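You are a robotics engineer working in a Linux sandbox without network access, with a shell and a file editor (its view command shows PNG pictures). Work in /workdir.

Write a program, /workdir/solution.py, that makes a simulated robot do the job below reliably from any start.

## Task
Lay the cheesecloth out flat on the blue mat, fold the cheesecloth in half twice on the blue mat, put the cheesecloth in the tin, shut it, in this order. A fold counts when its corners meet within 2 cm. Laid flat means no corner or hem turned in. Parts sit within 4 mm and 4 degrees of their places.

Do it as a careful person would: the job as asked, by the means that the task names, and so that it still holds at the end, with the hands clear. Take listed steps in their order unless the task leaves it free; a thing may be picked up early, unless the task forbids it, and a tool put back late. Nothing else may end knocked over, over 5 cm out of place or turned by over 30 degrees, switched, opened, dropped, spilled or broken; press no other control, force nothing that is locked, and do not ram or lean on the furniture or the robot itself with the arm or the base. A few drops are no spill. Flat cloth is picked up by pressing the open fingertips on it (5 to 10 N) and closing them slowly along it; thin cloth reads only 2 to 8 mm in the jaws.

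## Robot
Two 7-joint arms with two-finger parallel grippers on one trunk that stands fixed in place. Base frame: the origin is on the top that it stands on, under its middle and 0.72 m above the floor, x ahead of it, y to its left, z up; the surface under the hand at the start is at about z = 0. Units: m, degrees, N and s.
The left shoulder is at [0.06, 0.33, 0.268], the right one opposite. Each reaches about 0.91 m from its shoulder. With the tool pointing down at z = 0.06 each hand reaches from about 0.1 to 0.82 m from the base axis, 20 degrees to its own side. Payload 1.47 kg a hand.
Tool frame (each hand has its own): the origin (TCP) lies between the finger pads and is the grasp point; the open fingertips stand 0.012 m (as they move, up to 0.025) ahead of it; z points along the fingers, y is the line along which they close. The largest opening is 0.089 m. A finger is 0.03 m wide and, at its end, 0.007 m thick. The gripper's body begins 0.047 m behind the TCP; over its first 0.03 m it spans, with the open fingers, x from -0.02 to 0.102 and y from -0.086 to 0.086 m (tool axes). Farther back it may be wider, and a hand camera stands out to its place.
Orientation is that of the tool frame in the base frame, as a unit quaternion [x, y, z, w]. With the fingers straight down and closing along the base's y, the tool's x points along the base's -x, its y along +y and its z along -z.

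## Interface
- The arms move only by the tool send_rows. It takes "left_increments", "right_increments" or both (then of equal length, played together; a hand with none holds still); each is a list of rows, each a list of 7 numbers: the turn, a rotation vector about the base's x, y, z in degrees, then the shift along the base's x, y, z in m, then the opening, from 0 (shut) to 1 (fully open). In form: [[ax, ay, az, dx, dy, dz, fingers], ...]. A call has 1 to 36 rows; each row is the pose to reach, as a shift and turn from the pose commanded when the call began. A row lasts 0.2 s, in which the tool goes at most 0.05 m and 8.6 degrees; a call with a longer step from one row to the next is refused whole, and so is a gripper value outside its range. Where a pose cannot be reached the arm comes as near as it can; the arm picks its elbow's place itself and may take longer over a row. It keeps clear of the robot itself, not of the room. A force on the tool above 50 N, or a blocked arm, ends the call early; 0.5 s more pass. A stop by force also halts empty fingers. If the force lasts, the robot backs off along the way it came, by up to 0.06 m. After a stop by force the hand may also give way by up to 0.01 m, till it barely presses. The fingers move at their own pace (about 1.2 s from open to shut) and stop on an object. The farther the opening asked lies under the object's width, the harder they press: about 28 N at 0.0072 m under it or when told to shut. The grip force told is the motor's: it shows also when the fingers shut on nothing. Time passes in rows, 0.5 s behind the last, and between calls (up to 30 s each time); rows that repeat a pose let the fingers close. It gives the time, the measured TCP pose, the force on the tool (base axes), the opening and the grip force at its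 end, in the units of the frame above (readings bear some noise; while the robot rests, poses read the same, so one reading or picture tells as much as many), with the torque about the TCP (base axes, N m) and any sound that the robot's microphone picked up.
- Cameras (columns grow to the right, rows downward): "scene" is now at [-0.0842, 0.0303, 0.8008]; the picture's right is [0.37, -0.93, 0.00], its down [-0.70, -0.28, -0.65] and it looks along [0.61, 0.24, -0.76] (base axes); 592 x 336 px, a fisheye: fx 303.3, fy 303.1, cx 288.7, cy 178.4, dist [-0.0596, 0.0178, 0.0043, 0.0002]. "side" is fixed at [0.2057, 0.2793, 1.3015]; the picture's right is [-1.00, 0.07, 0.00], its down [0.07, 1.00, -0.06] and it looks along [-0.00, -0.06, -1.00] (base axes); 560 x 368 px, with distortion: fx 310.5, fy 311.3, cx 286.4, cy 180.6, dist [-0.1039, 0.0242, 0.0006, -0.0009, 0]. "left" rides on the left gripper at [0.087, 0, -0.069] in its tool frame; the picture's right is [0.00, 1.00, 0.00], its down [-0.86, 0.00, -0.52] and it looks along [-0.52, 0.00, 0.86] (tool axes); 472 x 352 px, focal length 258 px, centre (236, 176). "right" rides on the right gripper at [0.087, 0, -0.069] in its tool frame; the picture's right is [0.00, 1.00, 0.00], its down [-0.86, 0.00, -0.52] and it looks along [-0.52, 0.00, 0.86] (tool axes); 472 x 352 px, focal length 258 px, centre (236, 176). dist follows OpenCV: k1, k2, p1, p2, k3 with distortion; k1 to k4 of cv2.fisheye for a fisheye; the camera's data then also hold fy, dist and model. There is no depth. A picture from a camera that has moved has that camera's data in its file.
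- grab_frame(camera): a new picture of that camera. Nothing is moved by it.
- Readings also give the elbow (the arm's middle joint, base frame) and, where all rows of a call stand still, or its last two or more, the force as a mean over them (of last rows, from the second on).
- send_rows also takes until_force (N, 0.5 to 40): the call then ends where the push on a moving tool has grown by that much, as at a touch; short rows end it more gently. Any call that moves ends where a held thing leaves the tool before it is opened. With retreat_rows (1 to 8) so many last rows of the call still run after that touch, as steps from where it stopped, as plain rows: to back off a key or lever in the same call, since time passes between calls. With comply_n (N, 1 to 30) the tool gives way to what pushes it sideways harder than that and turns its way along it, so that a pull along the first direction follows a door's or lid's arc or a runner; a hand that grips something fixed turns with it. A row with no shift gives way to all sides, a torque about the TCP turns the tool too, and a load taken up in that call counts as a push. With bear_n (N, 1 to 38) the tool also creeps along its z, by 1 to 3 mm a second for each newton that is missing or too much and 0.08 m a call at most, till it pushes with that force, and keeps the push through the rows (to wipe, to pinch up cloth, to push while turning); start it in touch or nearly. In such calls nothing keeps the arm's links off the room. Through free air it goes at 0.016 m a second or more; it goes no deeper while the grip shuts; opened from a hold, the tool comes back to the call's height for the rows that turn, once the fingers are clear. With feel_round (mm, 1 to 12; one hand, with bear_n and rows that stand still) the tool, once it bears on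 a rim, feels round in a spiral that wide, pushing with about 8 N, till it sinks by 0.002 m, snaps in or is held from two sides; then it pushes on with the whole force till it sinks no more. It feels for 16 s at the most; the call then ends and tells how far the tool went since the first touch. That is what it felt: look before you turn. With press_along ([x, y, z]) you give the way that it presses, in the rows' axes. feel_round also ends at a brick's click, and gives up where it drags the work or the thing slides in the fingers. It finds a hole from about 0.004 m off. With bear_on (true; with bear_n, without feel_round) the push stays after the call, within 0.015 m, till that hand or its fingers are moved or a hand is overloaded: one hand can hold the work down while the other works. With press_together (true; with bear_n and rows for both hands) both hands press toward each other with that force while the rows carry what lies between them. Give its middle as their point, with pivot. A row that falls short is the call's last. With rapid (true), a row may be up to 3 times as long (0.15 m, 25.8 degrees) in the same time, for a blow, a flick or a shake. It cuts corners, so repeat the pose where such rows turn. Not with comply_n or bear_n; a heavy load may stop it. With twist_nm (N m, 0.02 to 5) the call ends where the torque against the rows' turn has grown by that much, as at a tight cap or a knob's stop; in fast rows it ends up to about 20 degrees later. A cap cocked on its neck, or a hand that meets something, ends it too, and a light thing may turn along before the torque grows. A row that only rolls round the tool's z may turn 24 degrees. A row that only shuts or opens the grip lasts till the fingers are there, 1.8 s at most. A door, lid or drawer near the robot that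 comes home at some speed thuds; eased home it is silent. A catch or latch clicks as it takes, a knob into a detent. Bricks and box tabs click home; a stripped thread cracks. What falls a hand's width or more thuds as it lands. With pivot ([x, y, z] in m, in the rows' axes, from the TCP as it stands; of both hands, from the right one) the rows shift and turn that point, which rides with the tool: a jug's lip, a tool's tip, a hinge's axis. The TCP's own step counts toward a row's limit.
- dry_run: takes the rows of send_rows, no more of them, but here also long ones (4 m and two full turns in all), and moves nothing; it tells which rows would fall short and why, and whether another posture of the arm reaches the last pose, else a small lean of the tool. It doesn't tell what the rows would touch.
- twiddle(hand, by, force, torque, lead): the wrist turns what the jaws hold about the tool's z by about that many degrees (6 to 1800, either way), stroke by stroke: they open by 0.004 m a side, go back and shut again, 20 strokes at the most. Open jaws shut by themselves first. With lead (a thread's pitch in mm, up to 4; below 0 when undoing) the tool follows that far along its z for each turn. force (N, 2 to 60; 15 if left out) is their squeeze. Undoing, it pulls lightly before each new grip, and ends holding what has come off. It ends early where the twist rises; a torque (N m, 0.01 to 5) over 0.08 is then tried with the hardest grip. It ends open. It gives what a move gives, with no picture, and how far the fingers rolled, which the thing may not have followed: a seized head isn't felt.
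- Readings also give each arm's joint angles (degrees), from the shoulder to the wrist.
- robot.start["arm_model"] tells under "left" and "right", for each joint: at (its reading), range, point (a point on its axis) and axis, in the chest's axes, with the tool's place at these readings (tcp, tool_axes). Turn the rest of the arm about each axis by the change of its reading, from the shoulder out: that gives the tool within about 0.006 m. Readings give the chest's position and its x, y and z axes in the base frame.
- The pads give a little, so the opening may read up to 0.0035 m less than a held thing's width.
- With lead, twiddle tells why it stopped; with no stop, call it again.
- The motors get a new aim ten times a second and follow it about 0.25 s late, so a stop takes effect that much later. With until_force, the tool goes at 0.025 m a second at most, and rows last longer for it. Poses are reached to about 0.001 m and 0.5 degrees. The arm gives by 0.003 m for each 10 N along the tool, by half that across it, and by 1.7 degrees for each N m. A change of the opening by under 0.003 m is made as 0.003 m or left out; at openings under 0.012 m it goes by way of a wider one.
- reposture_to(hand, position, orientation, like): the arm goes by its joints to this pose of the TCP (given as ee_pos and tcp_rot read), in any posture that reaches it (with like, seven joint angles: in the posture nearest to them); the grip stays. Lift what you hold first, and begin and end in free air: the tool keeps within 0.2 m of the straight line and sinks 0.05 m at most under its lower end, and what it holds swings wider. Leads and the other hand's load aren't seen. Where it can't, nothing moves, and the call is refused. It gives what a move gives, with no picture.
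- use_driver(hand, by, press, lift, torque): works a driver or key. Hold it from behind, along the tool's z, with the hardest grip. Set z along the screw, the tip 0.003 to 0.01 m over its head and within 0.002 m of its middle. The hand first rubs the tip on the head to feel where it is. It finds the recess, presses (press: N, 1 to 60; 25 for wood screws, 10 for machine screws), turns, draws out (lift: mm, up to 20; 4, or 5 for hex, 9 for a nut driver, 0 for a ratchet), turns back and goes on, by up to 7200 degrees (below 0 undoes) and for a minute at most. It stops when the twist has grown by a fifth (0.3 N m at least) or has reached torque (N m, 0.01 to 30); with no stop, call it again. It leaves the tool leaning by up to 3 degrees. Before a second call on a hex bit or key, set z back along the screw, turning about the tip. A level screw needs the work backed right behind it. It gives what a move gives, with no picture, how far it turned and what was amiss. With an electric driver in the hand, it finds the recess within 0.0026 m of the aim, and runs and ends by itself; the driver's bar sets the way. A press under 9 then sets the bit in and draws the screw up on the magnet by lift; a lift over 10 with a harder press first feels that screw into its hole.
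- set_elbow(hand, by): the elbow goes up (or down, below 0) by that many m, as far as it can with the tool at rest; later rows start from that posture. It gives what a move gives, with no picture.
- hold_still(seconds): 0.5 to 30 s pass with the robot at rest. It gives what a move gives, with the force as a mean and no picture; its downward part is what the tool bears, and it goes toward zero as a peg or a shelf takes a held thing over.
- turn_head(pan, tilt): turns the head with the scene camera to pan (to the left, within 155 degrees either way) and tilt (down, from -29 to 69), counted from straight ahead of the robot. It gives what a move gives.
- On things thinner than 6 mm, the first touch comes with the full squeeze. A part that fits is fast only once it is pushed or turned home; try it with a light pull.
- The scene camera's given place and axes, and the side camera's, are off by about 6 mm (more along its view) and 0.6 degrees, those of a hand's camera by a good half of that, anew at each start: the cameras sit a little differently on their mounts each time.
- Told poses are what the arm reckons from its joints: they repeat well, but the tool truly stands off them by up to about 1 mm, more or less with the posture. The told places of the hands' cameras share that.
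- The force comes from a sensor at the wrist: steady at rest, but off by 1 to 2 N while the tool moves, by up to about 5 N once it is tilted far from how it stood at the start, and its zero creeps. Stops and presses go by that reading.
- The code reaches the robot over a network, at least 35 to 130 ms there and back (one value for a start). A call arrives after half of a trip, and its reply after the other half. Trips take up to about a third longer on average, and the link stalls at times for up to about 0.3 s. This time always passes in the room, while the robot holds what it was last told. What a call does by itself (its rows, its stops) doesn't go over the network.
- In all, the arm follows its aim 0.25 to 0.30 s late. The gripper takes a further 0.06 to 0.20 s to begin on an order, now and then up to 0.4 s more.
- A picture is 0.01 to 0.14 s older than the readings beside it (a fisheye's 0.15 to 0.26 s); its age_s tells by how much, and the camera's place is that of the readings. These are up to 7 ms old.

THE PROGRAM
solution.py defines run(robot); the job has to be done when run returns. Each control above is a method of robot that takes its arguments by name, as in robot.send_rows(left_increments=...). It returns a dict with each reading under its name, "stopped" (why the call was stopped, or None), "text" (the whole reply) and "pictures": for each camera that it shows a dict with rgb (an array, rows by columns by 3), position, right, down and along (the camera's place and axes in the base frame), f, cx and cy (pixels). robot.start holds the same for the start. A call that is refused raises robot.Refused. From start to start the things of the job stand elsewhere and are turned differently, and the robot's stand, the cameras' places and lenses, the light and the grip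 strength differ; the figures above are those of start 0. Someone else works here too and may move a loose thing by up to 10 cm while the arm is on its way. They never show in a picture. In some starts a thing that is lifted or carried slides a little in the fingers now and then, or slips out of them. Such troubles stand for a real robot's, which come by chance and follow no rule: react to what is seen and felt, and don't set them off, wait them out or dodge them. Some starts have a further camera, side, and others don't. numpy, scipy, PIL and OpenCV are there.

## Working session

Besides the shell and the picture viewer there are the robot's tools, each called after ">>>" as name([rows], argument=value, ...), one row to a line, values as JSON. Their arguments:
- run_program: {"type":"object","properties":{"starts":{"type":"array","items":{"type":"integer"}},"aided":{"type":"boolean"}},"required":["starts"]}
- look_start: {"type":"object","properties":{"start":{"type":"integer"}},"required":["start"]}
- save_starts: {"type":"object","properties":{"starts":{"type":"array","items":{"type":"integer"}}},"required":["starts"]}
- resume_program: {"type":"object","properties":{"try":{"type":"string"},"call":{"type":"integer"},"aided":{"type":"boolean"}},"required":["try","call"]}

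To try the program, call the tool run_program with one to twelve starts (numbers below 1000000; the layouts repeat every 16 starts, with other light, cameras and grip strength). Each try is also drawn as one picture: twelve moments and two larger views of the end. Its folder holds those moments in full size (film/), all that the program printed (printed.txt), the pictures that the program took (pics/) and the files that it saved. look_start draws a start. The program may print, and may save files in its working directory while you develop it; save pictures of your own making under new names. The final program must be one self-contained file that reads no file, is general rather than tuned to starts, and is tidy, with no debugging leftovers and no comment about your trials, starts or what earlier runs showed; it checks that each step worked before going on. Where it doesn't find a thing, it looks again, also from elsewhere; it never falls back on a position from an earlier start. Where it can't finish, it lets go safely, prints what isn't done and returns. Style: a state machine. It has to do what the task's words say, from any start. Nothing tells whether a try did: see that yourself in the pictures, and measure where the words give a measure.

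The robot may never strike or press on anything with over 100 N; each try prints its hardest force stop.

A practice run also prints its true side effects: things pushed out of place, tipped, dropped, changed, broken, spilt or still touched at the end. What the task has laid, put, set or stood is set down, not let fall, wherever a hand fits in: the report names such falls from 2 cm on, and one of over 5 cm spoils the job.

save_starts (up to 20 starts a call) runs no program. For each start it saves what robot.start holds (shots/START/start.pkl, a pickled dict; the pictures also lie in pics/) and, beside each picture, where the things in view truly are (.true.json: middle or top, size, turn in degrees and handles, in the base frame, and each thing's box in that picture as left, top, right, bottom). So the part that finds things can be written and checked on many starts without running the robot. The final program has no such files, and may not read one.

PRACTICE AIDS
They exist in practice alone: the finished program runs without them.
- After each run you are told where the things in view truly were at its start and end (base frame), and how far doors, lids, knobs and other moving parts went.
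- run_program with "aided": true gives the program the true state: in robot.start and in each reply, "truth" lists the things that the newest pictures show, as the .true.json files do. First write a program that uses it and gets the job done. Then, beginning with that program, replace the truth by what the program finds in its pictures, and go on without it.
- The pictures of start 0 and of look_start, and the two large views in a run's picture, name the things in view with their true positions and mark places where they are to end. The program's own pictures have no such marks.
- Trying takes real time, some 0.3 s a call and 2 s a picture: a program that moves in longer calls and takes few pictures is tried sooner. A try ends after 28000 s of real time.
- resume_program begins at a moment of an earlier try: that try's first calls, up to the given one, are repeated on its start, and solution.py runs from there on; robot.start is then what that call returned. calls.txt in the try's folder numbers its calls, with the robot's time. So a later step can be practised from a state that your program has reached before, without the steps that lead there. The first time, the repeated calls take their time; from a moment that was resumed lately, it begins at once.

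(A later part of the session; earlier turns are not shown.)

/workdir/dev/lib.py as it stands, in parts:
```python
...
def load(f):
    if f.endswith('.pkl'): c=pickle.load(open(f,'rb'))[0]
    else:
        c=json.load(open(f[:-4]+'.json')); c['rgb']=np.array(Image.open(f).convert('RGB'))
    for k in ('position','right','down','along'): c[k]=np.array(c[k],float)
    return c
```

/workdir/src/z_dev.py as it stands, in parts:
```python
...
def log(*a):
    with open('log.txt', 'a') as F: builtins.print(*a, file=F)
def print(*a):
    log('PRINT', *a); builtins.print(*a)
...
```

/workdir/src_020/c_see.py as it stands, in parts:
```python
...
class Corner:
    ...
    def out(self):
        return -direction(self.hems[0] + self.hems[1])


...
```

```bash
cd /workdir; cat src/x9.py src/z_dev.py src/z_resume.py src/x4.py src/x7.py; grep -n "def fold_twice" -A62 src_020/d_job.py; grep -n "def stow" -A40 src_020/d_job.py
```

```text
exec(open('/workdir/src/z_resume.py').read())
RUN = int(re.search(r'/(\d+)_start', os.getcwd()).group(1))
def setup(job): pass
def own(tag, pic=False):
    job = JOB[0]
    if pic: snap(tag, 'left')
    c = np.array(truth(job.body, 'cheesecloth')['own_corners']); p = job.body.pose('left').tips
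    log('RES', tag, 'hand', p.round(3), c[0], ((c[1:] - c[0]) * 1e3).round().astype(int).tolist(), job.body.gap('left'), job.body.gap('right'), job.body.now['left_ft_force'][2], job.body.now['left_ft_torque'])
def _run(robot):
    job = self = resumed(robot, '021'); job.stage = FOLDED_ONCE; STATE[0] = 'x'
    job.cloth = job.scene.cloth('left', job.scene.camera('left'))
    body, fingers, scene, cloth, box = self.body, self.fingers, self.scene, self.cloth, self.cloth.box()
    take, tilt = [(0.04, 3.5), (0.05, 3), (0.06, 2.6)][RUN % 3]
    log('RES', take, tilt)
    along = unit(90 + wrap(box.yaw - 90, 180))
    ahead, end = unit(heading(along) - 90), cloth.rim(box.middle, -along)
    far, near = (cloth.rim(end + 0.03 * along, side) - 0.03 * along for side in (ahead, -ahead))
    spots = {'left': Spot(cloth.rim(far - 0.017 * ahead, -along), along, -180, 90),
             'right': Spot(cloth.rim(near + 0.012 * ahead, -along), along, 0, 90)}
    body.go('left', body.eased('left', [*(far + 0.2 * along), 0.1], -180))
    down = fingers.scoop(spots, take, {'left': tilt * along, 'right': tilt * along + 14 * ahead})
    start, beside = down['left'].tips[:2], (down['right'].tips - down['left'].tips)[:2] @ ahead * ahead
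    def at(place, z, left_pitch, right_pitch, opening=0):
        poses = {'left': Pose.tips_at([*place, z], down['left'].yaw, left_pitch * along - 4 * ahead),
                'right': Pose.tips_at([*(place + beside), z + 0.005], down['right'].yaw, right_pitch * along + 13 * ahead)}
        for h, pose in poses.items():
            side = pose.rot.apply([0, 1, 0]); poses[h] = pose.moved(side * np.sign(side[:2] @ along) * opening * JAW / 2)
        return poses
    left_end = cloth.rim(box.middle, along)
    target = cloth.rim(cloth.rim(left_end - 0.025 * along, ahead) - 0.017 * ahead, along)
    fingers.carry(at(start + 0.005 * along, 0.025, 0, 4), at(start + 0.05 * along, 0.06, -3, 6), speed=0.1); own('peek')
    fingers.carry(at((start + target - take * along) / 2, 0.085, -10, 8), at(target - (take + 0.05) * along, 0.07, -12, 12), speed=0.1); own('over')
    land = target - (take + 0.004) * along
    fingers.carry(at(land - 0.01 * along, 0.04, -8, 14), at(land, 0.014, 0, 15), speed=0.08, wait=1); own('land', True)
    ops = [0.12, 0.24, 0.36, 0.45, 0.45]
    body.play({h: [at(land, 0.014, 4 * o / 0.45, 15 + 5 * o / 0.45, o)[h] for o in ops] for h in HANDS}, dict.fromkeys(HANDS, ops)); own('open', True)
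    for k in (-0.02, -0.005, 0.012):
        body.move(at(target + k * along, 0.012, 4, 22, 0.45), speed=0.04); own('sweep%d' % (k * 1e3), k != -0.005)
    body.move(at(target, 0.06, 0, 22, 0.45)); own('up', True)
    body.move({'right': body.pose('right').moved([0, -0.25, 0.04])}, may_lean=True)
    job.stage = FOLDED_TWICE; job.cloth_at = target + [-0.05, -0.07]
    job.find_cloth(); own('end')


import time, pickle, os, traceback, builtins, re, functools
np.set_printoptions(precision=4, suppress=True, linewidth=200)
T0 = time.time()
def log(*a):
    with open('log.txt', 'a') as F: builtins.print(*a, file=F)
def print(*a):
    log('PRINT', *a); builtins.print(*a)
def start_no(): return int(re.search(r'start(\d+)', os.getcwd()).group(1))
def truth(body, name, key=None):
    for t in body.now.get('truth') or []:
        if t['name'] == name and (key is None or key in t): return t
STATE = ['']
_call = Body.call
_n = [0]
def call(self, control, **a):
    t = self.now['time']
    r = _call(self, control, **a)
    extra = [l[:200] for l in r['text'].split('\n') if l and not l.startswith(('time', 'left_', 'right_', 'chest', 'head', 'right joints', 'left joints', 'taken', 'hardest', 'stops so'))]
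    who = '<'.join(f.name for f in traceback.extract_stack()[-2:-8:-1] if f.name not in ('play', '<module>', 'wrapped', 'run'))
    with open('moves.txt', 'a') as F:
        builtins.print(f"{self.now['time']:.1f} +{self.now['time']-t:.1f} {control} {who}", *[f"| {h[0]} {self.pose(h).tips} {self.pose(h).yaw:.0f} {self.pose(h).lean.round(0)} g{self.gap(h)*1e3:.1f} J{np.array(self.joints(h)).round(0).astype(int).tolist()} F{self.now[h+'_ft_force']}" for h in HANDS if h + '_increments' in a or a.get('hand') == h], *extra, file=F)
    if extra and control != 'dry_run' and 'as much as was asked' not in str(extra): log(f"{self.now['time']:.1f} note", extra)
    if control == 'grab_frame':
        _n[0] += 1
        job = JOB[0]
        extra = dict(mount=job.scene.mount.get(a['camera']), wood=job.scene.wood.get(a['camera']), edge_x=job.scene.edge_x, mat=(job.scene.mat_low, job.scene.mat_high))
        pickle.dump((r['pictures'][a['camera']], {k: v for k, v in self.now.items() if k not in ('pictures', 'arm_model')}, extra), open(f"p{_n[0]:03d}_{STATE[0]}_{a['camera']}.pkl", 'wb'))
        c = truth(self, 'cheesecloth') or {}
        l, t = truth(self, 'tin lid') or {}, truth(self, 'tin', 'centre') or {}
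        if STATE[0] in ('take_lid', 'shut', 'check_shut') or 'lid' in STATE[0]: log(f"{self.now['time']:.1f} pic {_n[0]} {STATE[0]} lid {l.get('centre')} {l.get('yaw')} {l.get('tilt')} tin {t.get('centre')} {t.get('yaw')}")
        elif STATE[0] != 'survey': log(f"{self.now['time']:.1f} pic {_n[0]} {STATE[0]} own {c.get('own_corners')} open {c.get('lies_open')} top {c.get('top_z')}")
    return r
Body.call = call
JOB = [None]
Corner.__repr__ = lambda s: f'C({s.tip} ang {s.angle:.0f} out {heading(s.out):.0f} run {s.runs[0]*1e3:.0f},{s.runs[1]*1e3:.0f} sc {s.score:.2f})'
Box.__repr__ = lambda s: f'B({s.middle} yaw {s.yaw:.1f} {s.length:.4f} x {s.width:.4f} top {s.top:.4f})'
def hook(cls, name, before=None, after=None):
    f = getattr(cls, name)
    @functools.wraps(f)
    def wrapped(self, *a, **k):
        if before: before(self, *a)
        r = f(self, *a, **k)
        if after: after(self, r, *a)
        return r
    setattr(cls, name, wrapped)
def snap(tag, cam):
    s = STATE[0]; STATE[0] = tag; JOB[0].body.picture(cam); STATE[0] = s
for _name in ('survey assess take_heap draw_out take_trailing_corner halve take_side_corner lay smooth fold_once fold_twice stow check_stowed fetch_back take_lid shut check_shut recover give_up').split():
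    def _b(self, _name=_name): STATE[0] = _name; log(f"{self.body.now['time']:.1f} == {_name} (stage {self.stage}; call {len(open('moves.txt').readlines()) if os.path.exists('moves.txt') else 0})")
    if hasattr(Job, _name): hook(Job, _name, _b)
def _cloth(self, c, *a):
    if c is None: return log('     no cloth')
    b = c.box(); y = wrap(b.yaw, 90); tips = np.array([c.tip_toward(unit(y + t)) for t in (135, -135, -45, 45)])
    log(f'     {b} fill {c.area/b.length/b.width:.3f} sight {c.in_sight.mean():.2f} sides {np.linalg.norm(tips - np.roll(tips, 1, 0), axis=1).round(3)}')
    if JOB[0].stage == HEAP:
        for x in c.corners[:3]: log('    ', x)
hook(Scene, 'cloth', after=_cloth); hook(Scene, 'cloth_in_tin', after=_cloth)
hook(Scene, 'calibrate', after=lambda s, r, h, *a: log('     calib', h, r, (s.mount[h][:3] * 1e3).round(1), np.degrees(s.mount[h][3:]).round(2), 'wood', round(s.wood[h], 3), 'edge', s.edge_x))
hook(Scene, 'spot_tin', after=lambda s, r, *a: log('     tin', r)); hook(Scene, 'spot_lid', after=lambda s, r, *a: log('     lid', r))
hook(Fingers, 'stretch', after=lambda s, r, *a: log(f'     span {r:.3f}'))
hook(Fingers, 'pinch', after=lambda s, r, spots: log('     pinch', {h: s.body.gap(h) for h in spots}))
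hook(Fingers, 'scoop', after=lambda s, r, *a: [log('     scoop', s.body.gap(h), h, p.tips) for h, p in r.items()])
hook(Body, 'apart', after=lambda s, r, rows: (lambda m: m < 0.05 and log(f'     room {m:.3f}'))(min(l.room_to(r_) for l, r_ in zip(*(rows.get(h, [s.pose(h)] * len(next(iter(rows.values())))) for h in HANDS)))))
hook(Job, '__init__', after=lambda s, r, *a: (JOB.__setitem__(0, s), setup(s)))
_run = run
def run(robot):
    try: _run(robot)
    except Exception: log(traceback.format_exc()); print(traceback.format_exc()[-400:])
    print(STATE, round(time.time() - T0))

import glob
def resumed(robot, tag):
    """fills in what a resumed start lacks; gives the saved calibration"""
    n = start_no(); first = pickle.load(open(f'/workdir/shots/{n if os.path.exists(f"/workdir/shots/{n}") else n % 16}/start.pkl', 'rb'))
    pk = {f: pickle.load(open(f, 'rb')) for f in sorted(glob.glob(f'/workdir/runs/{tag}_start{n}/p0*.pkl')) if 'survey' not in f}
    t = robot.start.get('time')
    now = min((p[1] for p in pk.values()), key=lambda x: abs(x['time'] - t))
    for k, v in {**first, **now}.items(): robot.start.setdefault(k, v)
    job = Job(robot); s = job.scene
    for f, p in pk.items():
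        h = f[:-4].split('_')[-1]; s.mount[h], s.wood[h], s.edge_x, (s.mat_low, s.mat_high) = p[2]['mount'], p[2]['wood'], p[2]['edge_x'], p[2]['mat']
    job.surveyed = True; job.body.elbow_limit = s.mat_high[0] - 0.58
    job.cloth_at = np.array(truth(job.body, 'cheesecloth')['centre'][:2]) if truth(job.body, 'cheesecloth') else (s.mat_low + s.mat_high) / 2
    return job
def spread(body):
    c = np.array(truth(body, 'cheesecloth')['own_corners']); d = np.linalg.norm(c[:, None] - c, axis=2).max()
    return f'spread {d*1e3:.0f} rel {((c - c[c[:, 2].argmin()]) * 1e3).round().astype(int).tolist()}'

def setup(job):
    job.MOST_SETBACKS = 2
hook(Fingers, 'unscoop', before=lambda s, *a: snap('land', 'left'), after=lambda s, r, *a: snap('freed', 'left'))
hook(Job, 'carry_lid', before=lambda s, *a: snap('lidheld', 'left'), after=lambda s, r, *a: (log('     lid touch', s.body.pose('left').tips, s.lid_hold), snap('lidon', 'left')))
hook(Job, 'let_lid_go', before=lambda s, *a: log('     lid let go', s.body.pose('left').tips))

def setup(job):
    job.MOST_SETBACKS = 1
    job.take_lid = lambda: None
    job.free_hands = lambda: None
hook(Fingers, 'unscoop', before=lambda s, *a: snap('land', 'left'), after=lambda s, r, *a: snap('freed', 'left'))
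399:    def fold_twice(self):
400-        """Turns the strip's right end over onto its left end: the right hand takes its near corner, the left its far one.
401-        The hands lean apart, which keeps the right wrist clear of the left forearm."""
402-        body, fingers, scene, box, take = self.body, self.fingers, self.scene, self.cloth.box(), STRIP_TAKE
403-        along = unit(90 + wrap(box.yaw - 90, 180))
404-        ahead = unit(heading(along) - 90)
405-
406-        def by_corner(cloth, near, end, side):
407-            return cloth.rim(cloth.rim(near - 0.025 * end, side) - 0.019 * side, end)
408-
409-        right_end, left_end = self.cloth.rim(box.middle, -along), self.cloth.rim(box.middle, along)
410-        body.go('left', body.eased('left', [*(left_end + 0.1 * ahead), 0.12], -180))
411-        fingers.scoop('right', by_corner(self.cloth, right_end, -along, -ahead), along, take, 3.5, 0)
412-        first = body.pose('right')
413-        fingers.carry({'right': Pose.tips_at(first.tips + 0.008 * UP, first.yaw, 13 * ahead + 8 * along)}, turn=25)
414-        source = fingers.scoop('left', by_corner(self.cloth, right_end, -along, ahead), along, take, 3.5, -180)
415-        down = {hand: body.pose(hand) for hand in HANDS}
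416-        start, beside = down['left'].tips[:2], (first.tips - down['left'].tips)[:2] @ ahead * ahead
417-
418-        def at(place, z, left_pitch, right_pitch):
419-            return {'left': Pose.tips_at([*place, z], down['left'].yaw, left_pitch * along - 8 * ahead),
420-                    'right': Pose.tips_at([*(place + beside), z], down['right'].yaw, right_pitch * along + 11 * ahead)}
421-
422-        fingers.carry(at(start + 0.005 * along, 0.025, 0, 8), at(start + 0.05 * along, 0.065, -3, 8), speed=0.1)
423-        if fingers.left_lying('left', source, along):
424-            print('LEFT LYING')
425-        self.stage = FOLDED_TWICE
426-        target = by_corner(self.cloth, left_end, along, ahead)
427-        fingers.carry(at((start + target - take * along) / 2, 0.095, -12, 8), at(target - (take + 0.06) * along, 0.075, -20, 4), speed=0.1)
428-        cloth = scene.cloth('left', scene.camera('left'))
429-        if cloth is not None and length(by_corner(cloth, target, along, ahead) - target) < 0.03:
430-            target = by_corner(cloth, target, along, ahead)
431-        fingers.carry(at(target - (take + 0.012) * along, 0.04, -22, 4), at(target - take * along, 0.017, -22, 4), speed=0.08, wait=1)
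432-        fingers.turn_down('right', along, 0.022, 10)
433-        here = body.pose('right')
434-        body.move({'right': [here.moved([0, -0.005, 0.035]), here.moved([0, -0.2, 0.08])]})
435-        fingers.turn_down('left', along, 0.018, 15)
436-        body.withdraw(['left'])
437-        self.cloth_at = target - along * CLOTH_SIDE / 4 - ahead * 0.055
438-        return self.assess
439-
440-    # ---- the tin
441-
442-    def stow(self):
443-        """Takes the packet by its four loose corners, so that none can shift, and lays it down along the tin's diagonal."""
444-        body, fingers, scene, box = self.body, self.fingers, self.scene, self.cloth.box()
445-        tin = self.tin = scene.find_tin(self.tin)
446-        out, drop = unit(wrap(box.yaw, 90) + 45), CLOTH_SIDE / math.sqrt(2) + 0.005 - PACKET_TAKE
447-        tip = fingers.scoop('left', self.cloth.rim(box.corner_toward(out), out), -out, PACKET_TAKE, 6, -225)
448-        here, diagonal = body.pose('left'), unit(tin.yaw + 45)
449-
450-        def raised(back, z):
451-            return {'left': body.eased('left', [*(here.tips[:2] - out * back), z], here.yaw)}
452-
453-        def over_tin(offset, z):
454-            return {'left': body.eased('left', [*(tin.middle + diagonal * offset), z], here.yaw + wrap(heading(diagonal) - heading(out)), spare=0.4)}
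455-
456-        fingers.carry(raised(0.005, 0.025), raised(0.04, 0.07), speed=0.1)
457-        if fingers.left_lying('left', tip, -out):
458-            print('LEFT LYING')
459-        fingers.carry(raised(0.1, drop + 0.08), speed=0.1)
460-        fingers.carry(over_tin(-0.1, drop + 0.08), speed=0.12, wait=3)
461-        scene.camera('left')
442:    def stow(self):
443-        """Takes the packet by its four loose corners, so that none can shift, and lays it down along the tin's diagonal."""
444-        body, fingers, scene, box = self.body, self.fingers, self.scene, self.cloth.box()
445-        tin = self.tin = scene.find_tin(self.tin)
446-        out, drop = unit(wrap(box.yaw, 90) + 45), CLOTH_SIDE / math.sqrt(2) + 0.005 - PACKET_TAKE
447-        tip = fingers.scoop('left', self.cloth.rim(box.corner_toward(out), out), -out, PACKET_TAKE, 6, -225)
448-        here, diagonal = body.pose('left'), unit(tin.yaw + 45)
449-
450-        def raised(back, z):
451-            return {'left': body.eased('left', [*(here.tips[:2] - out * back), z], here.yaw)}
452-
453-        def over_tin(offset, z):
454-            return {'left': body.eased('left', [*(tin.middle + diagonal * offset), z], here.yaw + wrap(heading(diagonal) - heading(out)), spare=0.4)}
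455-
456-        fingers.carry(raised(0.005, 0.025), raised(0.04, 0.07), speed=0.1)
457-        if fingers.left_lying('left', tip, -out):
458-            print('LEFT LYING')
459-        fingers.carry(raised(0.1, drop + 0.08), speed=0.1)
460-        fingers.carry(over_tin(-0.1, drop + 0.08), speed=0.12, wait=3)
461-        scene.camera('left')
462-        fingers.carry(over_tin(-0.1, drop + 0.025), over_tin(-0.06, drop - 0.025), over_tin(0.025, 0.075), over_tin(0.06, 0.04),
463-                      over_tin(0.078, 0.014), speed=0.08, wait=1)
464-        fingers.turn_down('left', diagonal)
465-        body.withdraw(['left'])
466-        return self.check_stowed
467-
468-    def check_stowed(self):
469-        scene = self.scene
470-        tin = self.tin = scene.find_tin(self.tin)
471-        cloth = scene.cloth_in_tin(scene.camera('left'), tin)
472-        inside = cloth and np.abs((cloth.edge - tin.middle) @ np.array([unit(tin.yaw), unit(tin.yaw + 90)]).T).max() < TIN_SIDE / 2
473-        if not inside:
474-            self.stage = HEAP
475-            raise Setback('the packet does not lie folded in the tin')
476-        self.stage = STOWED
477-        return self.take_lid
478-
479-    def fetch_back(self):
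480-        """Brings a cloth that lies badly in or on the tin back to the table."""
481-        body, fingers, scene = self.body, self.fingers, self.scene
482-        self.stage = HEAP
```

```bash
cd /workdir; ls runs | tr '\n' ' '; ls runs/02[1-2]_start114/*.pkl | xargs -n1 basename | tr '\n' ' '; cat dev/seq.py | head -50; cat dev/mont.py; cat dev/mock.py
```

```text
002_start0 003_start0 003_start1 003_start2 003_start3 003_start4 003_start5 003_start6 003_start7 004_start1 005_start0 005_start16 005_start19 005_start3 005_start32 005_start35 005_start4 005_start48 005_start5 005_start51 005_start6 005_start7 006_start0 006_start3 006_start4 006_start5 006_start6 006_start7 007_start0 007_start16 007_start32 007_start48 007_start64 007_start80 008_start0 008_start1 008_start2 008_start3 008_start4 008_start6 009_start0 009_start1 009_start13 009_start2 009_start3 009_start4 010_start0 010_start1 010_start13 010_start2 010_start3 010_start4 011_start0 011_start1 011_start13 011_start2 011_start3 011_start4 012_start0 013_start1 013_start2 013_start3 013_start4 013_start5 013_start6 014_start1 014_start2 014_start3 014_start4 014_start5 014_start6 015_start2 015_start3 015_start4 015_start5 015_start6 015_start7 018_start101 018_start102 018_start104 018_start105 018_start106 018_start107 018_start108 018_start109 018_start110 018_start111 018_start112 018_start113 019_start113 020_start113 020_start114 020_start116 020_start118 020_start125 020_start126 021_start114 021_start116 021_start118 021_start119 021_start125 021_start126 022_start116 023_start116 024_start116 025_start116 026_start116 027_start116 028_start116 029_start116 p001_survey_right.pkl p002_survey_right.pkl p003_survey_right.pkl p004_survey_right.pkl p005_survey_left.pkl p006_survey_left.pkl p007_survey_left.pkl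 p008_survey_left.pkl p009_assess_right.pkl p010_take_trailing_corner_left.pkl p011_take_side_corner_left.pkl p012_assess_right.pkl p013_assess_left.pkl p014_fold_twice_left.pkl p015_fold_twice_left.pkl p016_fold_twice_left.pkl p017_land_left.pkl p018_freed_left.pkl p019_assess_left.pkl import sys,re,glob,numpy as np
for d in sys.argv[1:]:
    out=[]; st=''
    for l in open(d+'/log.txt'):
        m=re.match(r'[\d.]+ == (\w+) \(stage (\d); call (\d+)',l)
        if m:
            st=m[1]; stage=int(m[2]); a={'take_heap':'\n   H','draw_out':'d','take_trailing_corner':'T','halve':'hv','take_side_corner':'S','lay':'L','smooth':'sm','fold_once':'F1','fold_twice':'F2','stow':'ST','check_stowed':'cs','take_lid':'lid','shut':'shut','fetch_back':'FB'}.get(st)
            if a: out.append(a+(f'@{m[3]}' if st in('take_heap','lay','fold_once','fold_twice','stow','take_lid') else ''))
            first=True; continue
        if l.startswith('     span'): out.append('s'+l.split()[1][2:])
        elif l.startswith('     pinch'): out.append('p'+'/'.join('%.0f'%(float(x)*1e4) for x in re.findall(r': ([\d.e-]+)',l)))
        elif l.startswith('     scoop'): out.append('sc%.0f'%(float(l.split()[1])*1e4))
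        elif l.startswith('PRINT') and ':' in l: out.append('!'+l.split(': ',1)[1].strip()[:28]+'!')
        m=re.match(r'[\d.]+ pic (\d+) (\w+) own (\[\[.*\]\]) open ([\d.]+)',l)
        if m and m[2] in('assess','check_stowed') and first and stage>0:
            first=False; c=np.array(eval(m[3]))[:,:2]; D=np.linalg.norm(c[:,None]-c,axis=2); s=np.sort(D[np.triu_indices(4,1)])
            out.append(f'[{m[1]}:'+(f'open {m[4]}' if stage==1 else f'{s[0]*1e3:.0f},{s[1]*1e3:.0f}' if stage==2 else f'{s[-1]*1e3:.0f}')+']')
    print(d[5:],' '.join(out))
import sys, glob, pickle
from PIL import Image, ImageDraw
def mont(files, out, cols=3, scale=1.0):
    ims=[]
    for f in files:
        if f.endswith('.pkl'): im=Image.fromarray(pickle.load(open(f,'rb'))[0]['rgb'])
        else: im=Image.open(f).convert('RGB')
        if scale!=1: im=im.resize((int(im.width*scale),int(im.height*scale)),Image.LANCZOS)
        ImageDraw.Draw(im).text((3,3),'/'.join(f.split('/')[-3:]).replace('runs/','').replace('pics/',''),fill=(255,0,0)); ims.append(im)
    w=max(i.width for i in ims); h=max(i.height for i in ims)
    cols=min(cols,len(ims))
    W=Image.new('RGB',(w*cols,h*((len(ims)+cols-1)//cols)))
    for i,im in enumerate(ims): W.paste(im,((i%cols)*w,(i//cols)*h))
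    W.save(out)
if __name__=='__main__':
    mont(sys.argv[4:], sys.argv[1], int(sys.argv[2]), float(sys.argv[3]))
"""kinematic stand-in for the robot: draws rough pictures, checks that the program runs"""
import sys,pickle,os,numpy as np,glob,json,types,cv2
from scipy.spatial.transform import Rotation
src=open('/workdir/solution.py').read()
mod=types.ModuleType('sol'); sys.modules['sol']=mod; G=mod.__dict__; exec(src,G)
n=int(sys.argv[1]); os.makedirs(f'/tmp/mock_start{n}',exist_ok=True); os.chdir(f'/tmp/mock_start{n}')
for f in glob.glob('*'): os.remove(f)
T={}
for f in glob.glob(f'/workdir/shots/{n%16}/pics/*.true.json'):
    for t in json.load(open(f))['things']: T.setdefault(t['name'],{}).update(t)
U=G['unit']; m=np.array(T['blue mat']['top'][:2]); far=m[0]+0.19
tin=m+[0.077,0.34]
LID={'c':np.array(T['tin lid']['centre'][:2]) if 'tin lid' in T else np.array([0.05,0.62]),'yaw':T.get('tin lid',{}).get('yaw',30),'top':0.018}
class R:
    class Refused(Exception): pass
    def __init__(s):
        s.start=pickle.load(open(f'/workdir/shots/{n%16}/start.pkl','rb')); s.start['truth']=[]
        s.now=dict(s.start); s.m={h:G['ArmModel'](h,s.start['arm_model'][h],np.array(s.start['chest position'])) for h in G['HANDS']}
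    def rep(s,dt,stopped=None): s.now['time']+=dt; return {**s.now,'text':'','stopped':stopped,'pictures':{}}
    def set(s,h,p,r,like=None):
        P=types.SimpleNamespace(pos=p,rot=r); s.now[h+'_joint angles']=s.m[h].solve(like or s.now[h+'_joint angles'],P,8)[0].tolist()
        s.now[h+'_ee_pos']=p.tolist(); s.now[h+'_tcp_rot']=r.as_quat().tolist()
    def send_rows(s,**a):
        st=G['STATE'][0]; stopped=None
        for h in G['HANDS']:
            rows=a.get(h+'_increments')
            if not rows: continue
            if 'until_force' in a: rows=rows[:max(1,len(rows)*(1 if st=='lay' else 2)//3)]; stopped='touch'
            assert len(rows)<=36; p0=np.array(s.now[h+'_ee_pos']); r0=Rotation.from_quat(s.now[h+'_tcp_rot']); last=(p0,r0)
            for row in rows:
                p,r=p0+row[3:6],Rotation.from_rotvec(row[:3],degrees=True)*r0
                assert np.linalg.norm(p-last[0])<=0.05 and np.degrees((r*last[1].inv()).magnitude())<=8.6 and 0<=row[6]<=1,row
                s.set(h,p,r); last=(p,r); s.now[h+'_finger_gap']=max(0.011 if st in('take_lid','shut') else 0.003,row[6]*0.0887)
            k=len(rows)
        return s.rep(k*0.2+0.6,stopped)
    def reposture_to(s,hand,position,orientation,like): s.set(hand,np.array(position),Rotation.from_quat(orientation),like); return s.rep(3)
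    def grab_frame(s,camera):
        r=s.rep(0.1); job=G['JOB'][0]; st=G['STATE'][0]
        rot=Rotation.from_quat(s.now[camera+'_tcp_rot']); cam=dict(position=np.array(s.now[camera+'_ee_pos'])+rot.apply([0.087,0,-0.069]),right=rot.apply([0,1,0]),down=rot.apply([-0.856,0,-0.517]),along=rot.apply([-0.517,0,0.856]),f=258.4,cx=236,cy=176)
        v,u=np.mgrid[:352*2,:472*2]; px=np.c_[u.ravel(),v.ravel()]/2-0.25; img=np.zeros((len(px),3),np.uint8); img[:]=(120,120,125)
        def poly(p,c,z=0.003):
            q=G['on_level'](cam,px,z); p=np.array(p); s_=np.array([G['cross'](b-a,q-a) for a,b in zip(p,np.roll(p,-1,0))])
            img[((s_>0).all(0)|(s_<0).all(0))]=c
        sq=np.array([[1,1],[-1,1],[-1,-1],[1,-1]]); rs=lambda c,y,a,b: c+(sq*[a,b])@np.array([U(y),U(y+90)])
        poly(rs([far+.03-1,0],0,1,2),(170,140,95),0); poly(m+sq*[0.19,0.2],(55,85,150))
        x=np.clip(far-0.12,0.32,0.38); A=np.array(T['cheesecloth']['own_corners'][3][:2]); d=G['heading'](A-T['cheesecloth']['centre'][:2])
        c=np.array([max(far-0.022-0.149,0.16+0.125),m[1]-0.025])
        shape={'take_trailing_corner':np.array([[x,-0.27],[x+0.09,0.0],[x,0.09],[x-0.09,0]]),
          'take_side_corner':np.array([[far,-0.21],[far,0.18],[far-0.21,-0.02]])}.get(st)
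        if shape is None: shape=[np.array([A,A+0.11*U(d+135),A+0.2*U(d+160),A+0.22*U(d+180),A+0.2*U(d+200),A+0.11*U(d+225)]),c+sq*0.149,[min(far,.47)-.088,c[1]]+sq*[0.077,0.149],[min(far,.47)-.09,m[1]-0.2+0.085+0.076]+sq*0.076,0][min(job.stage,3)]
        intin=st in('check_stowed','take_lid','shut','check_shut')
        if not intin and not (st in('fold_twice','stow') and s.now['left_finger_gap']<0.01 and (st,job.stage)!=('fold_twice',3)): poly(shape,(190,180,140),0.004)
        poly(tin+sq*0.107,(175,178,185),0.05)
        if intin: poly(tin+sq*0.076,(190,180,140),0.014)
        L=LID if st!='check_shut' else {'c':tin,'yaw':90,'top':0.053}
        poly(rs(L['c'],L['yaw'],.112,.112),(175,178,185),L['top']); poly(rs(L['c'],L['yaw'],.04,.007),(30,70,160),L['top']+0.02)
        cam['rgb']=cv2.resize(img.reshape(704,944,3),(472,352),interpolation=cv2.INTER_AREA); r['pictures']={camera:cam}
        return r
G['run'](R())
```

```bash
cd /workdir; python3 - <<'E'
import pickle,glob
f=sorted(glob.glob('runs/029_start116/p*.pkl'))[-1]
p=pickle.load(open(f,'rb'))
for t in p[1]['truth']: print(t)
E
tail -5 runs/029_start116/log.txt
```

```text
{'name': 'cheesecloth', 'centre': [0.406, 0.355, 0.009], 'corners': [[0.315, 0.399, 0.016], [0.359, 0.263, 0.014], [0.492, 0.31, 0.016], [0.452, 0.443, 0.004]], 'top_z': 0.036, 'own_corners': [[0.445, 0.444, 0.004], [0.452, 0.443, 0.004], [0.456, 0.427, 0.007], [0.448, 0.419, 0.035]], 'lies_open': 0.25}
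{'name': 'blue mat', 'top': [0.325, 0.25, 0.003], 'size': [0.4, 0.38], 'yaw': 90.0}
{'name': 'tin', 'top': [0.402, 0.59, 0.004], 'size': [0.208, 0.208], 'yaw': 90.0}
{'name': 'tin lid', 'centre': [-0.012, 0.582, 0.02], 'size': [0.224, 0.224, 0.04], 'yaw': 94.0, 'tilt': 0, 'foot_top_z': [0.0, 0.04]}
{'name': 'tin', 'centre': [0.402, 0.59, 0.025], 'size': [0.214, 0.214, 0.05], 'yaw': 90.0, 'tilt': 0, 'foot_top_z': [0.0, 0.05]}
RES up hand [0.449 0.401 0.06 ] [0.445 0.444 0.004] [[7, -1, 0], [11, -17, 3], [3, -25, 31]] 0.0406 0.0402 -0.1 [-0.01, -0.08, 0.0]
194.6 pic 8 x own [[0.445, 0.444, 0.004], [0.452, 0.443, 0.004], [0.456, 0.427, 0.007], [0.448, 0.419, 0.035]] open 0.25 top 0.036
     B([0.4023 0.3547] yaw 19.1 0.1575 x 0.1529 top 0.0000) fill 0.948 sight 1.00 sides [0.15  0.148 0.153 0.131]
RES end hand [0.424 0.312 0.185] [0.445 0.444 0.004] [[7, -1, 0], [11, -17, 3], [3, -25, 31]] 0.0889 0.0885 -0.3 [-0.01, -0.05, -0.02]
PRINT ['x'] 97
```

```bash
cd /workdir/dev; python3 mont.py /tmp/m1.png 3 1.0 ../runs/021_start114/p01[4-5]*.pkl ../runs/021_start116/p015*.pkl ../runs/027_start116/p00[2-7]*.pkl; ls ../runs/027_start116/*.pkl; grep RES ../runs/027_start116/log.txt ../runs/028_start116/log.txt| cut -c1-170
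```

```text
../runs/027_start116/p001_x_left.pkl
../runs/027_start116/p002_x_left.pkl
../runs/027_start116/p003_land_left.pkl
../runs/027_start116/p004_open_left.pkl
../runs/027_start116/p005_sweep-20_left.pkl
../runs/027_start116/p006_sweep12_left.pkl
../runs/027_start116/p007_up_left.pkl
../runs/027_start116/p008_x_left.pkl
../runs/027_start116/log.txt:RES 0.04 3.5
../runs/027_start116/log.txt:RES peek hand [0.447 0.174 0.052] [0.463 0.378 0.004] [[7, -4, 1], [0, -206, 51], [-7, -207, 45]] 0.0055 0.0043 -0.6 [0.01, -0.04, -0.01]
../runs/027_start116/log.txt:RES over hand [0.45  0.292 0.069] [0.463 0.378 0.004] [[7, -4, 1], [2, -87, 68], [-5, -89, 63]] 0.0055 0.0043 0.1 [0.05, -0.04, 0.0]
../runs/027_start116/log.txt:RES land hand [0.45  0.338 0.016] [0.463 0.378 0.004] [[6, -3, 2], [3, -42, 15], [-4, -43, 9]] 0.0055 0.0043 4.0 [0.01, -0.04, 0.0]
../runs/027_start116/log.txt:RES open hand [0.448 0.356 0.013] [0.463 0.379 0.004] [[6, -3, 1], [1, -6, 18], [-4, -18, 20]] 0.0406 0.0398 -0.2 [0.0, -0.07, -0.01]
../runs/027_start116/log.txt:RES sweep-20 hand [0.45  0.382 0.013] [0.463 0.379 0.004] [[6, -3, 1], [1, -5, 17], [-4, -9, 16]] 0.0406 0.0398 -0.1 [-0.01, -0.08, -0.01]
../runs/027_start116/log.txt:RES sweep-5 hand [0.449 0.397 0.014] [0.463 0.379 0.004] [[7, -3, 1], [1, 4, 8], [-5, -3, 7]] 0.0406 0.0398 -0.1 [-0.02, -0.03, 0.0]
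../runs/027_start116/log.txt:RES sweep12 hand [0.449 0.414 0.013] [0.463 0.379 0.004] [[7, -3, 1], [1, 1, 13], [-4, -8, 16]] 0.0406 0.0398 -0.2 [-0.01, -0.03, 0.0]
../runs/027_start116/log.txt:RES up hand [0.45  0.402 0.061] [0.463 0.379 0.004] [[7, -3, 1], [1, 0, 14], [-4, -8, 16]] 0.0406 0.0398 -0.4 [0.02, -0.08, 0.0]
../runs/027_start116/log.txt:RES end hand [0.425 0.312 0.185] [0.463 0.379 0.004] [[7, -3, 1], [1, 0, 14], [-4, -8, 16]] 0.0889 0.0889 0.1 [-0.04, -0.04, 0.0]
../runs/028_start116/log.txt:RES 0.05 3
../runs/028_start116/log.txt:RES peek hand [0.448 0.183 0.053] [0.463 0.375 0.004] [[6, -4, 1], [0, -192, 57], [-9, -192, 49]] 0.0031 0.0043 -0.2 [0.0, -0.04, 0.0]
../runs/028_start116/log.txt:RES over hand [0.449 0.282 0.07 ] [0.463 0.375 0.004] [[6, -4, 1], [2, -92, 74], [-8, -94, 66]] 0.0031 0.0043 -0.1 [0.03, -0.02, 0.0]
../runs/028_start116/log.txt:RES land hand [0.449 0.328 0.014] [0.464 0.37  0.004] [[6, -4, 1], [1, -43, 18], [-8, -43, 10]] 0.0031 0.0043 1.3 [-0.03, 0.01, 0.0]
../runs/028_start116/log.txt:RES open hand [0.449 0.348 0.016] [0.464 0.371 0.004] [[6, -4, 0], [2, -8, 18], [-7, -23, 20]] 0.0398 0.0402 -0.1 [0.04, -0.06, -0.01]
../runs/028_start116/log.txt:RES sweep-20 hand [0.449 0.382 0.013] [0.464 0.371 0.004] [[6, -4, 1], [3, 3, 15], [-6, -5, 7]] 0.0398 0.0402 -0.1 [0.0, -0.05, -0.01]
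../runs/028_start116/log.txt:RES sweep-5 hand [0.449 0.397 0.014] [0.464 0.371 0.004] [[6, -4, 0], [3, 8, 8], [-3, -10, 15]] 0.0398 0.0402 -0.3 [-0.02, -0.02, -0.01]
../runs/028_start116/log.txt:RES sweep12 hand [0.45  0.413 0.014] [0.464 0.371 0.004] [[6, -4, 1], [3, 4, 14], [-2, -10, 16]] 0.0398 0.0402 -0.1 [0.0, -0.05, -0.01]
../runs/028_start116/log.txt:RES up hand [0.449 0.401 0.06 ] [0.464 0.371 0.004] [[6, -4, 1], [3, 3, 15], [-2, -11, 16]] 0.0398 0.0402 -0.2 [-0.03, -0.05, -0.01]
../runs/028_start116/log.txt:RES end hand [0.424 0.313 0.185] [0.464 0.371 0.004] [[6, -4, 1], [3, 3, 15], [-2, -11, 16]] 0.0889 0.0889 -0.1 [-0.03, -0.06, -0.01]
```

View /tmp/m1.png

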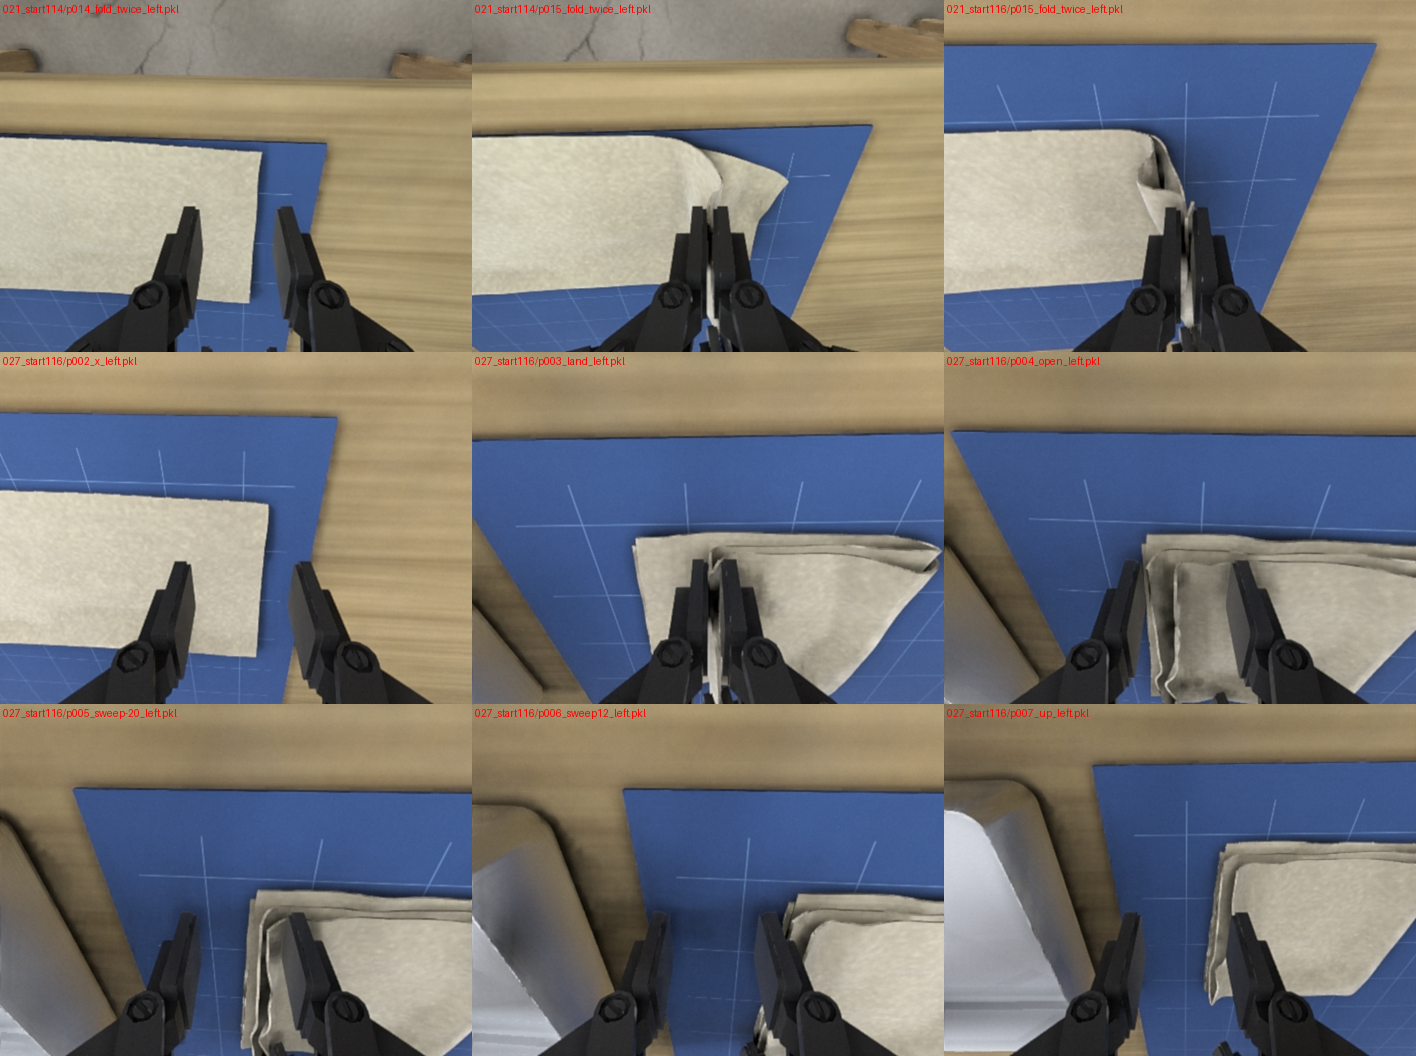

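```bash
cd /workdir; python3 - <<'E'
import re,glob,numpy as np
for d in sorted(glob.glob('runs/01[89]_*')+glob.glob('runs/02[01]_*')):
    first=False
    for l in open(d+'/log.txt'):
        m=re.match(r'[\d.]+ == (\w+) \(stage (\d)',l)
        if m: stage=int(m[2]); first=True; continue
        m=re.match(r'[\d.]+ pic (\d+) (\w+) own (\[\[.*\]\]) open ([\d.]+)',l)
        if m and m[2]=='assess' and stage==2 and first:
            first=False; c=np.array(eval(m[3])); o=np.argsort(c[:,1]); out=[]
            for p in (c[o[:2]],c[o[2:]]):
                p=p[np.argsort(p[:,2])]; out.append(((p[1]-p[0])*1e3).round().astype(int).tolist())
            print(d[5:],'top-bottom right',out[0],'left',out[1], c[o[0]], c[o[3]])
E
grep -n "0.146\|0.149\|0.147" src_0*/d_job.py
```

```text
018_start101 top-bottom right [9, 29, 0] left [7, -16, 2] [0.468 0.073 0.004] [0.477 0.385 0.004]
018_start102 top-bottom right [7, 1, 4] left [-7, 3, 0] [0.476 0.032 0.004] [0.475 0.33  0.004]
018_start104 top-bottom right [3, 0, 5] left [5, -2, 1] [0.431 0.1   0.004] [0.425 0.397 0.004]
018_start105 top-bottom right [9, 1, 1] left [5, 0, 8] [0.475 0.036 0.004] [0.477 0.332 0.004]
018_start105 top-bottom right [-8, 6, 3] left [4, -1, 9] [0.479 0.013 0.004] [0.479 0.31  0.004]
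018_start106 top-bottom right [4, 4, 9] left [2, -2, 4] [0.477 0.027 0.004] [0.479 0.326 0.004]
018_start106 top-bottom right [6, 8, 0] left [8, 3, 0] [0.476 0.029 0.005] [0.482 0.33  0.004]
018_start108 top-bottom right [7, 0, 0] left [-11, 2, 0] [0.376 0.087 0.004] [0.367 0.386 0.004]
018_start109 top-bottom right [5, 0, 3] left [3, -1, 1] [ 0.428 -0.015  0.004] [0.426 0.282 0.004]
018_start110 top-bottom right [6, -2, 1] left [7, -3, 2] [ 0.485 -0.018  0.005] [0.475 0.28  0.004]
018_start111 top-bottom right [6, 0, 2] left [5, -2, 1] [0.427 0.086 0.004] [0.426 0.384 0.004]
018_start112 top-bottom right [-19, 14, 2] left [-7, 1, 0] [0.481 0.034 0.004] [0.474 0.33  0.004]
018_start113 top-bottom right [0, 2, 6] left [7, -5, 1] [0.379 0.09  0.004] [0.374 0.387 0.004]
020_start113 top-bottom right [31, 30, 10] left [17, 21, 0] [0.383 0.082 0.004] [0.404 0.399 0.004]
020_start114 top-bottom right [7, 3, 2] left [1, 1, 2] [0.451 0.084 0.004] [0.456 0.383 0.006]
020_start116 top-bottom right [6, 2, 1] left [1, -1, 1] [0.457 0.078 0.004] [0.46  0.376 0.004]
020_start116 top-bottom right [8, 2, 3] left [-3, -10, 9] [0.456 0.082 0.004] [0.455 0.379 0.004]
020_start118 top-bottom right [9, 3, 4] left [4, -1, 2] [0.452 0.03  0.004] [0.457 0.328 0.004]
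020_start125 top-bottom right [8, 3, 2] left [1, 0, 2] [ 0.45  -0.017  0.004] [0.452 0.281 0.004]
020_start126 top-bottom right [6, 3, 4] left [2, -2, 1] [ 0.458 -0.014  0.004] [0.458 0.284 0.004]
021_start114 top-bottom right [4, -3, 1] left [-9, 6, 0] [0.459 0.092 0.005] [0.448 0.393 0.004]
021_start116 top-bottom right [4, 1, 1] left [7, -3, 1] [0.459 0.083 0.004] [0.455 0.382 0.004]
021_start118 top-bottom right [8, 0, 0] left [7, 1, 2] [0.455 0.03  0.004] [0.463 0.327 0.006]
021_start119 top-bottom right [3, 1, 2] left [2, 0, 2] [0.454 0.079 0.004] [0.454 0.377 0.004]
021_start126 top-bottom right [5, 2, 6] left [-7, 1, 0] [ 0.458 -0.017  0.004] [0.454 0.281 0.004]
src_020/d_job.py:380:        middles = {h: tips[far] + direction(tips[near] - tips[far]) * 0.146 for h, near, far in (('left', 0, 3), ('right', 1, 2))}
```

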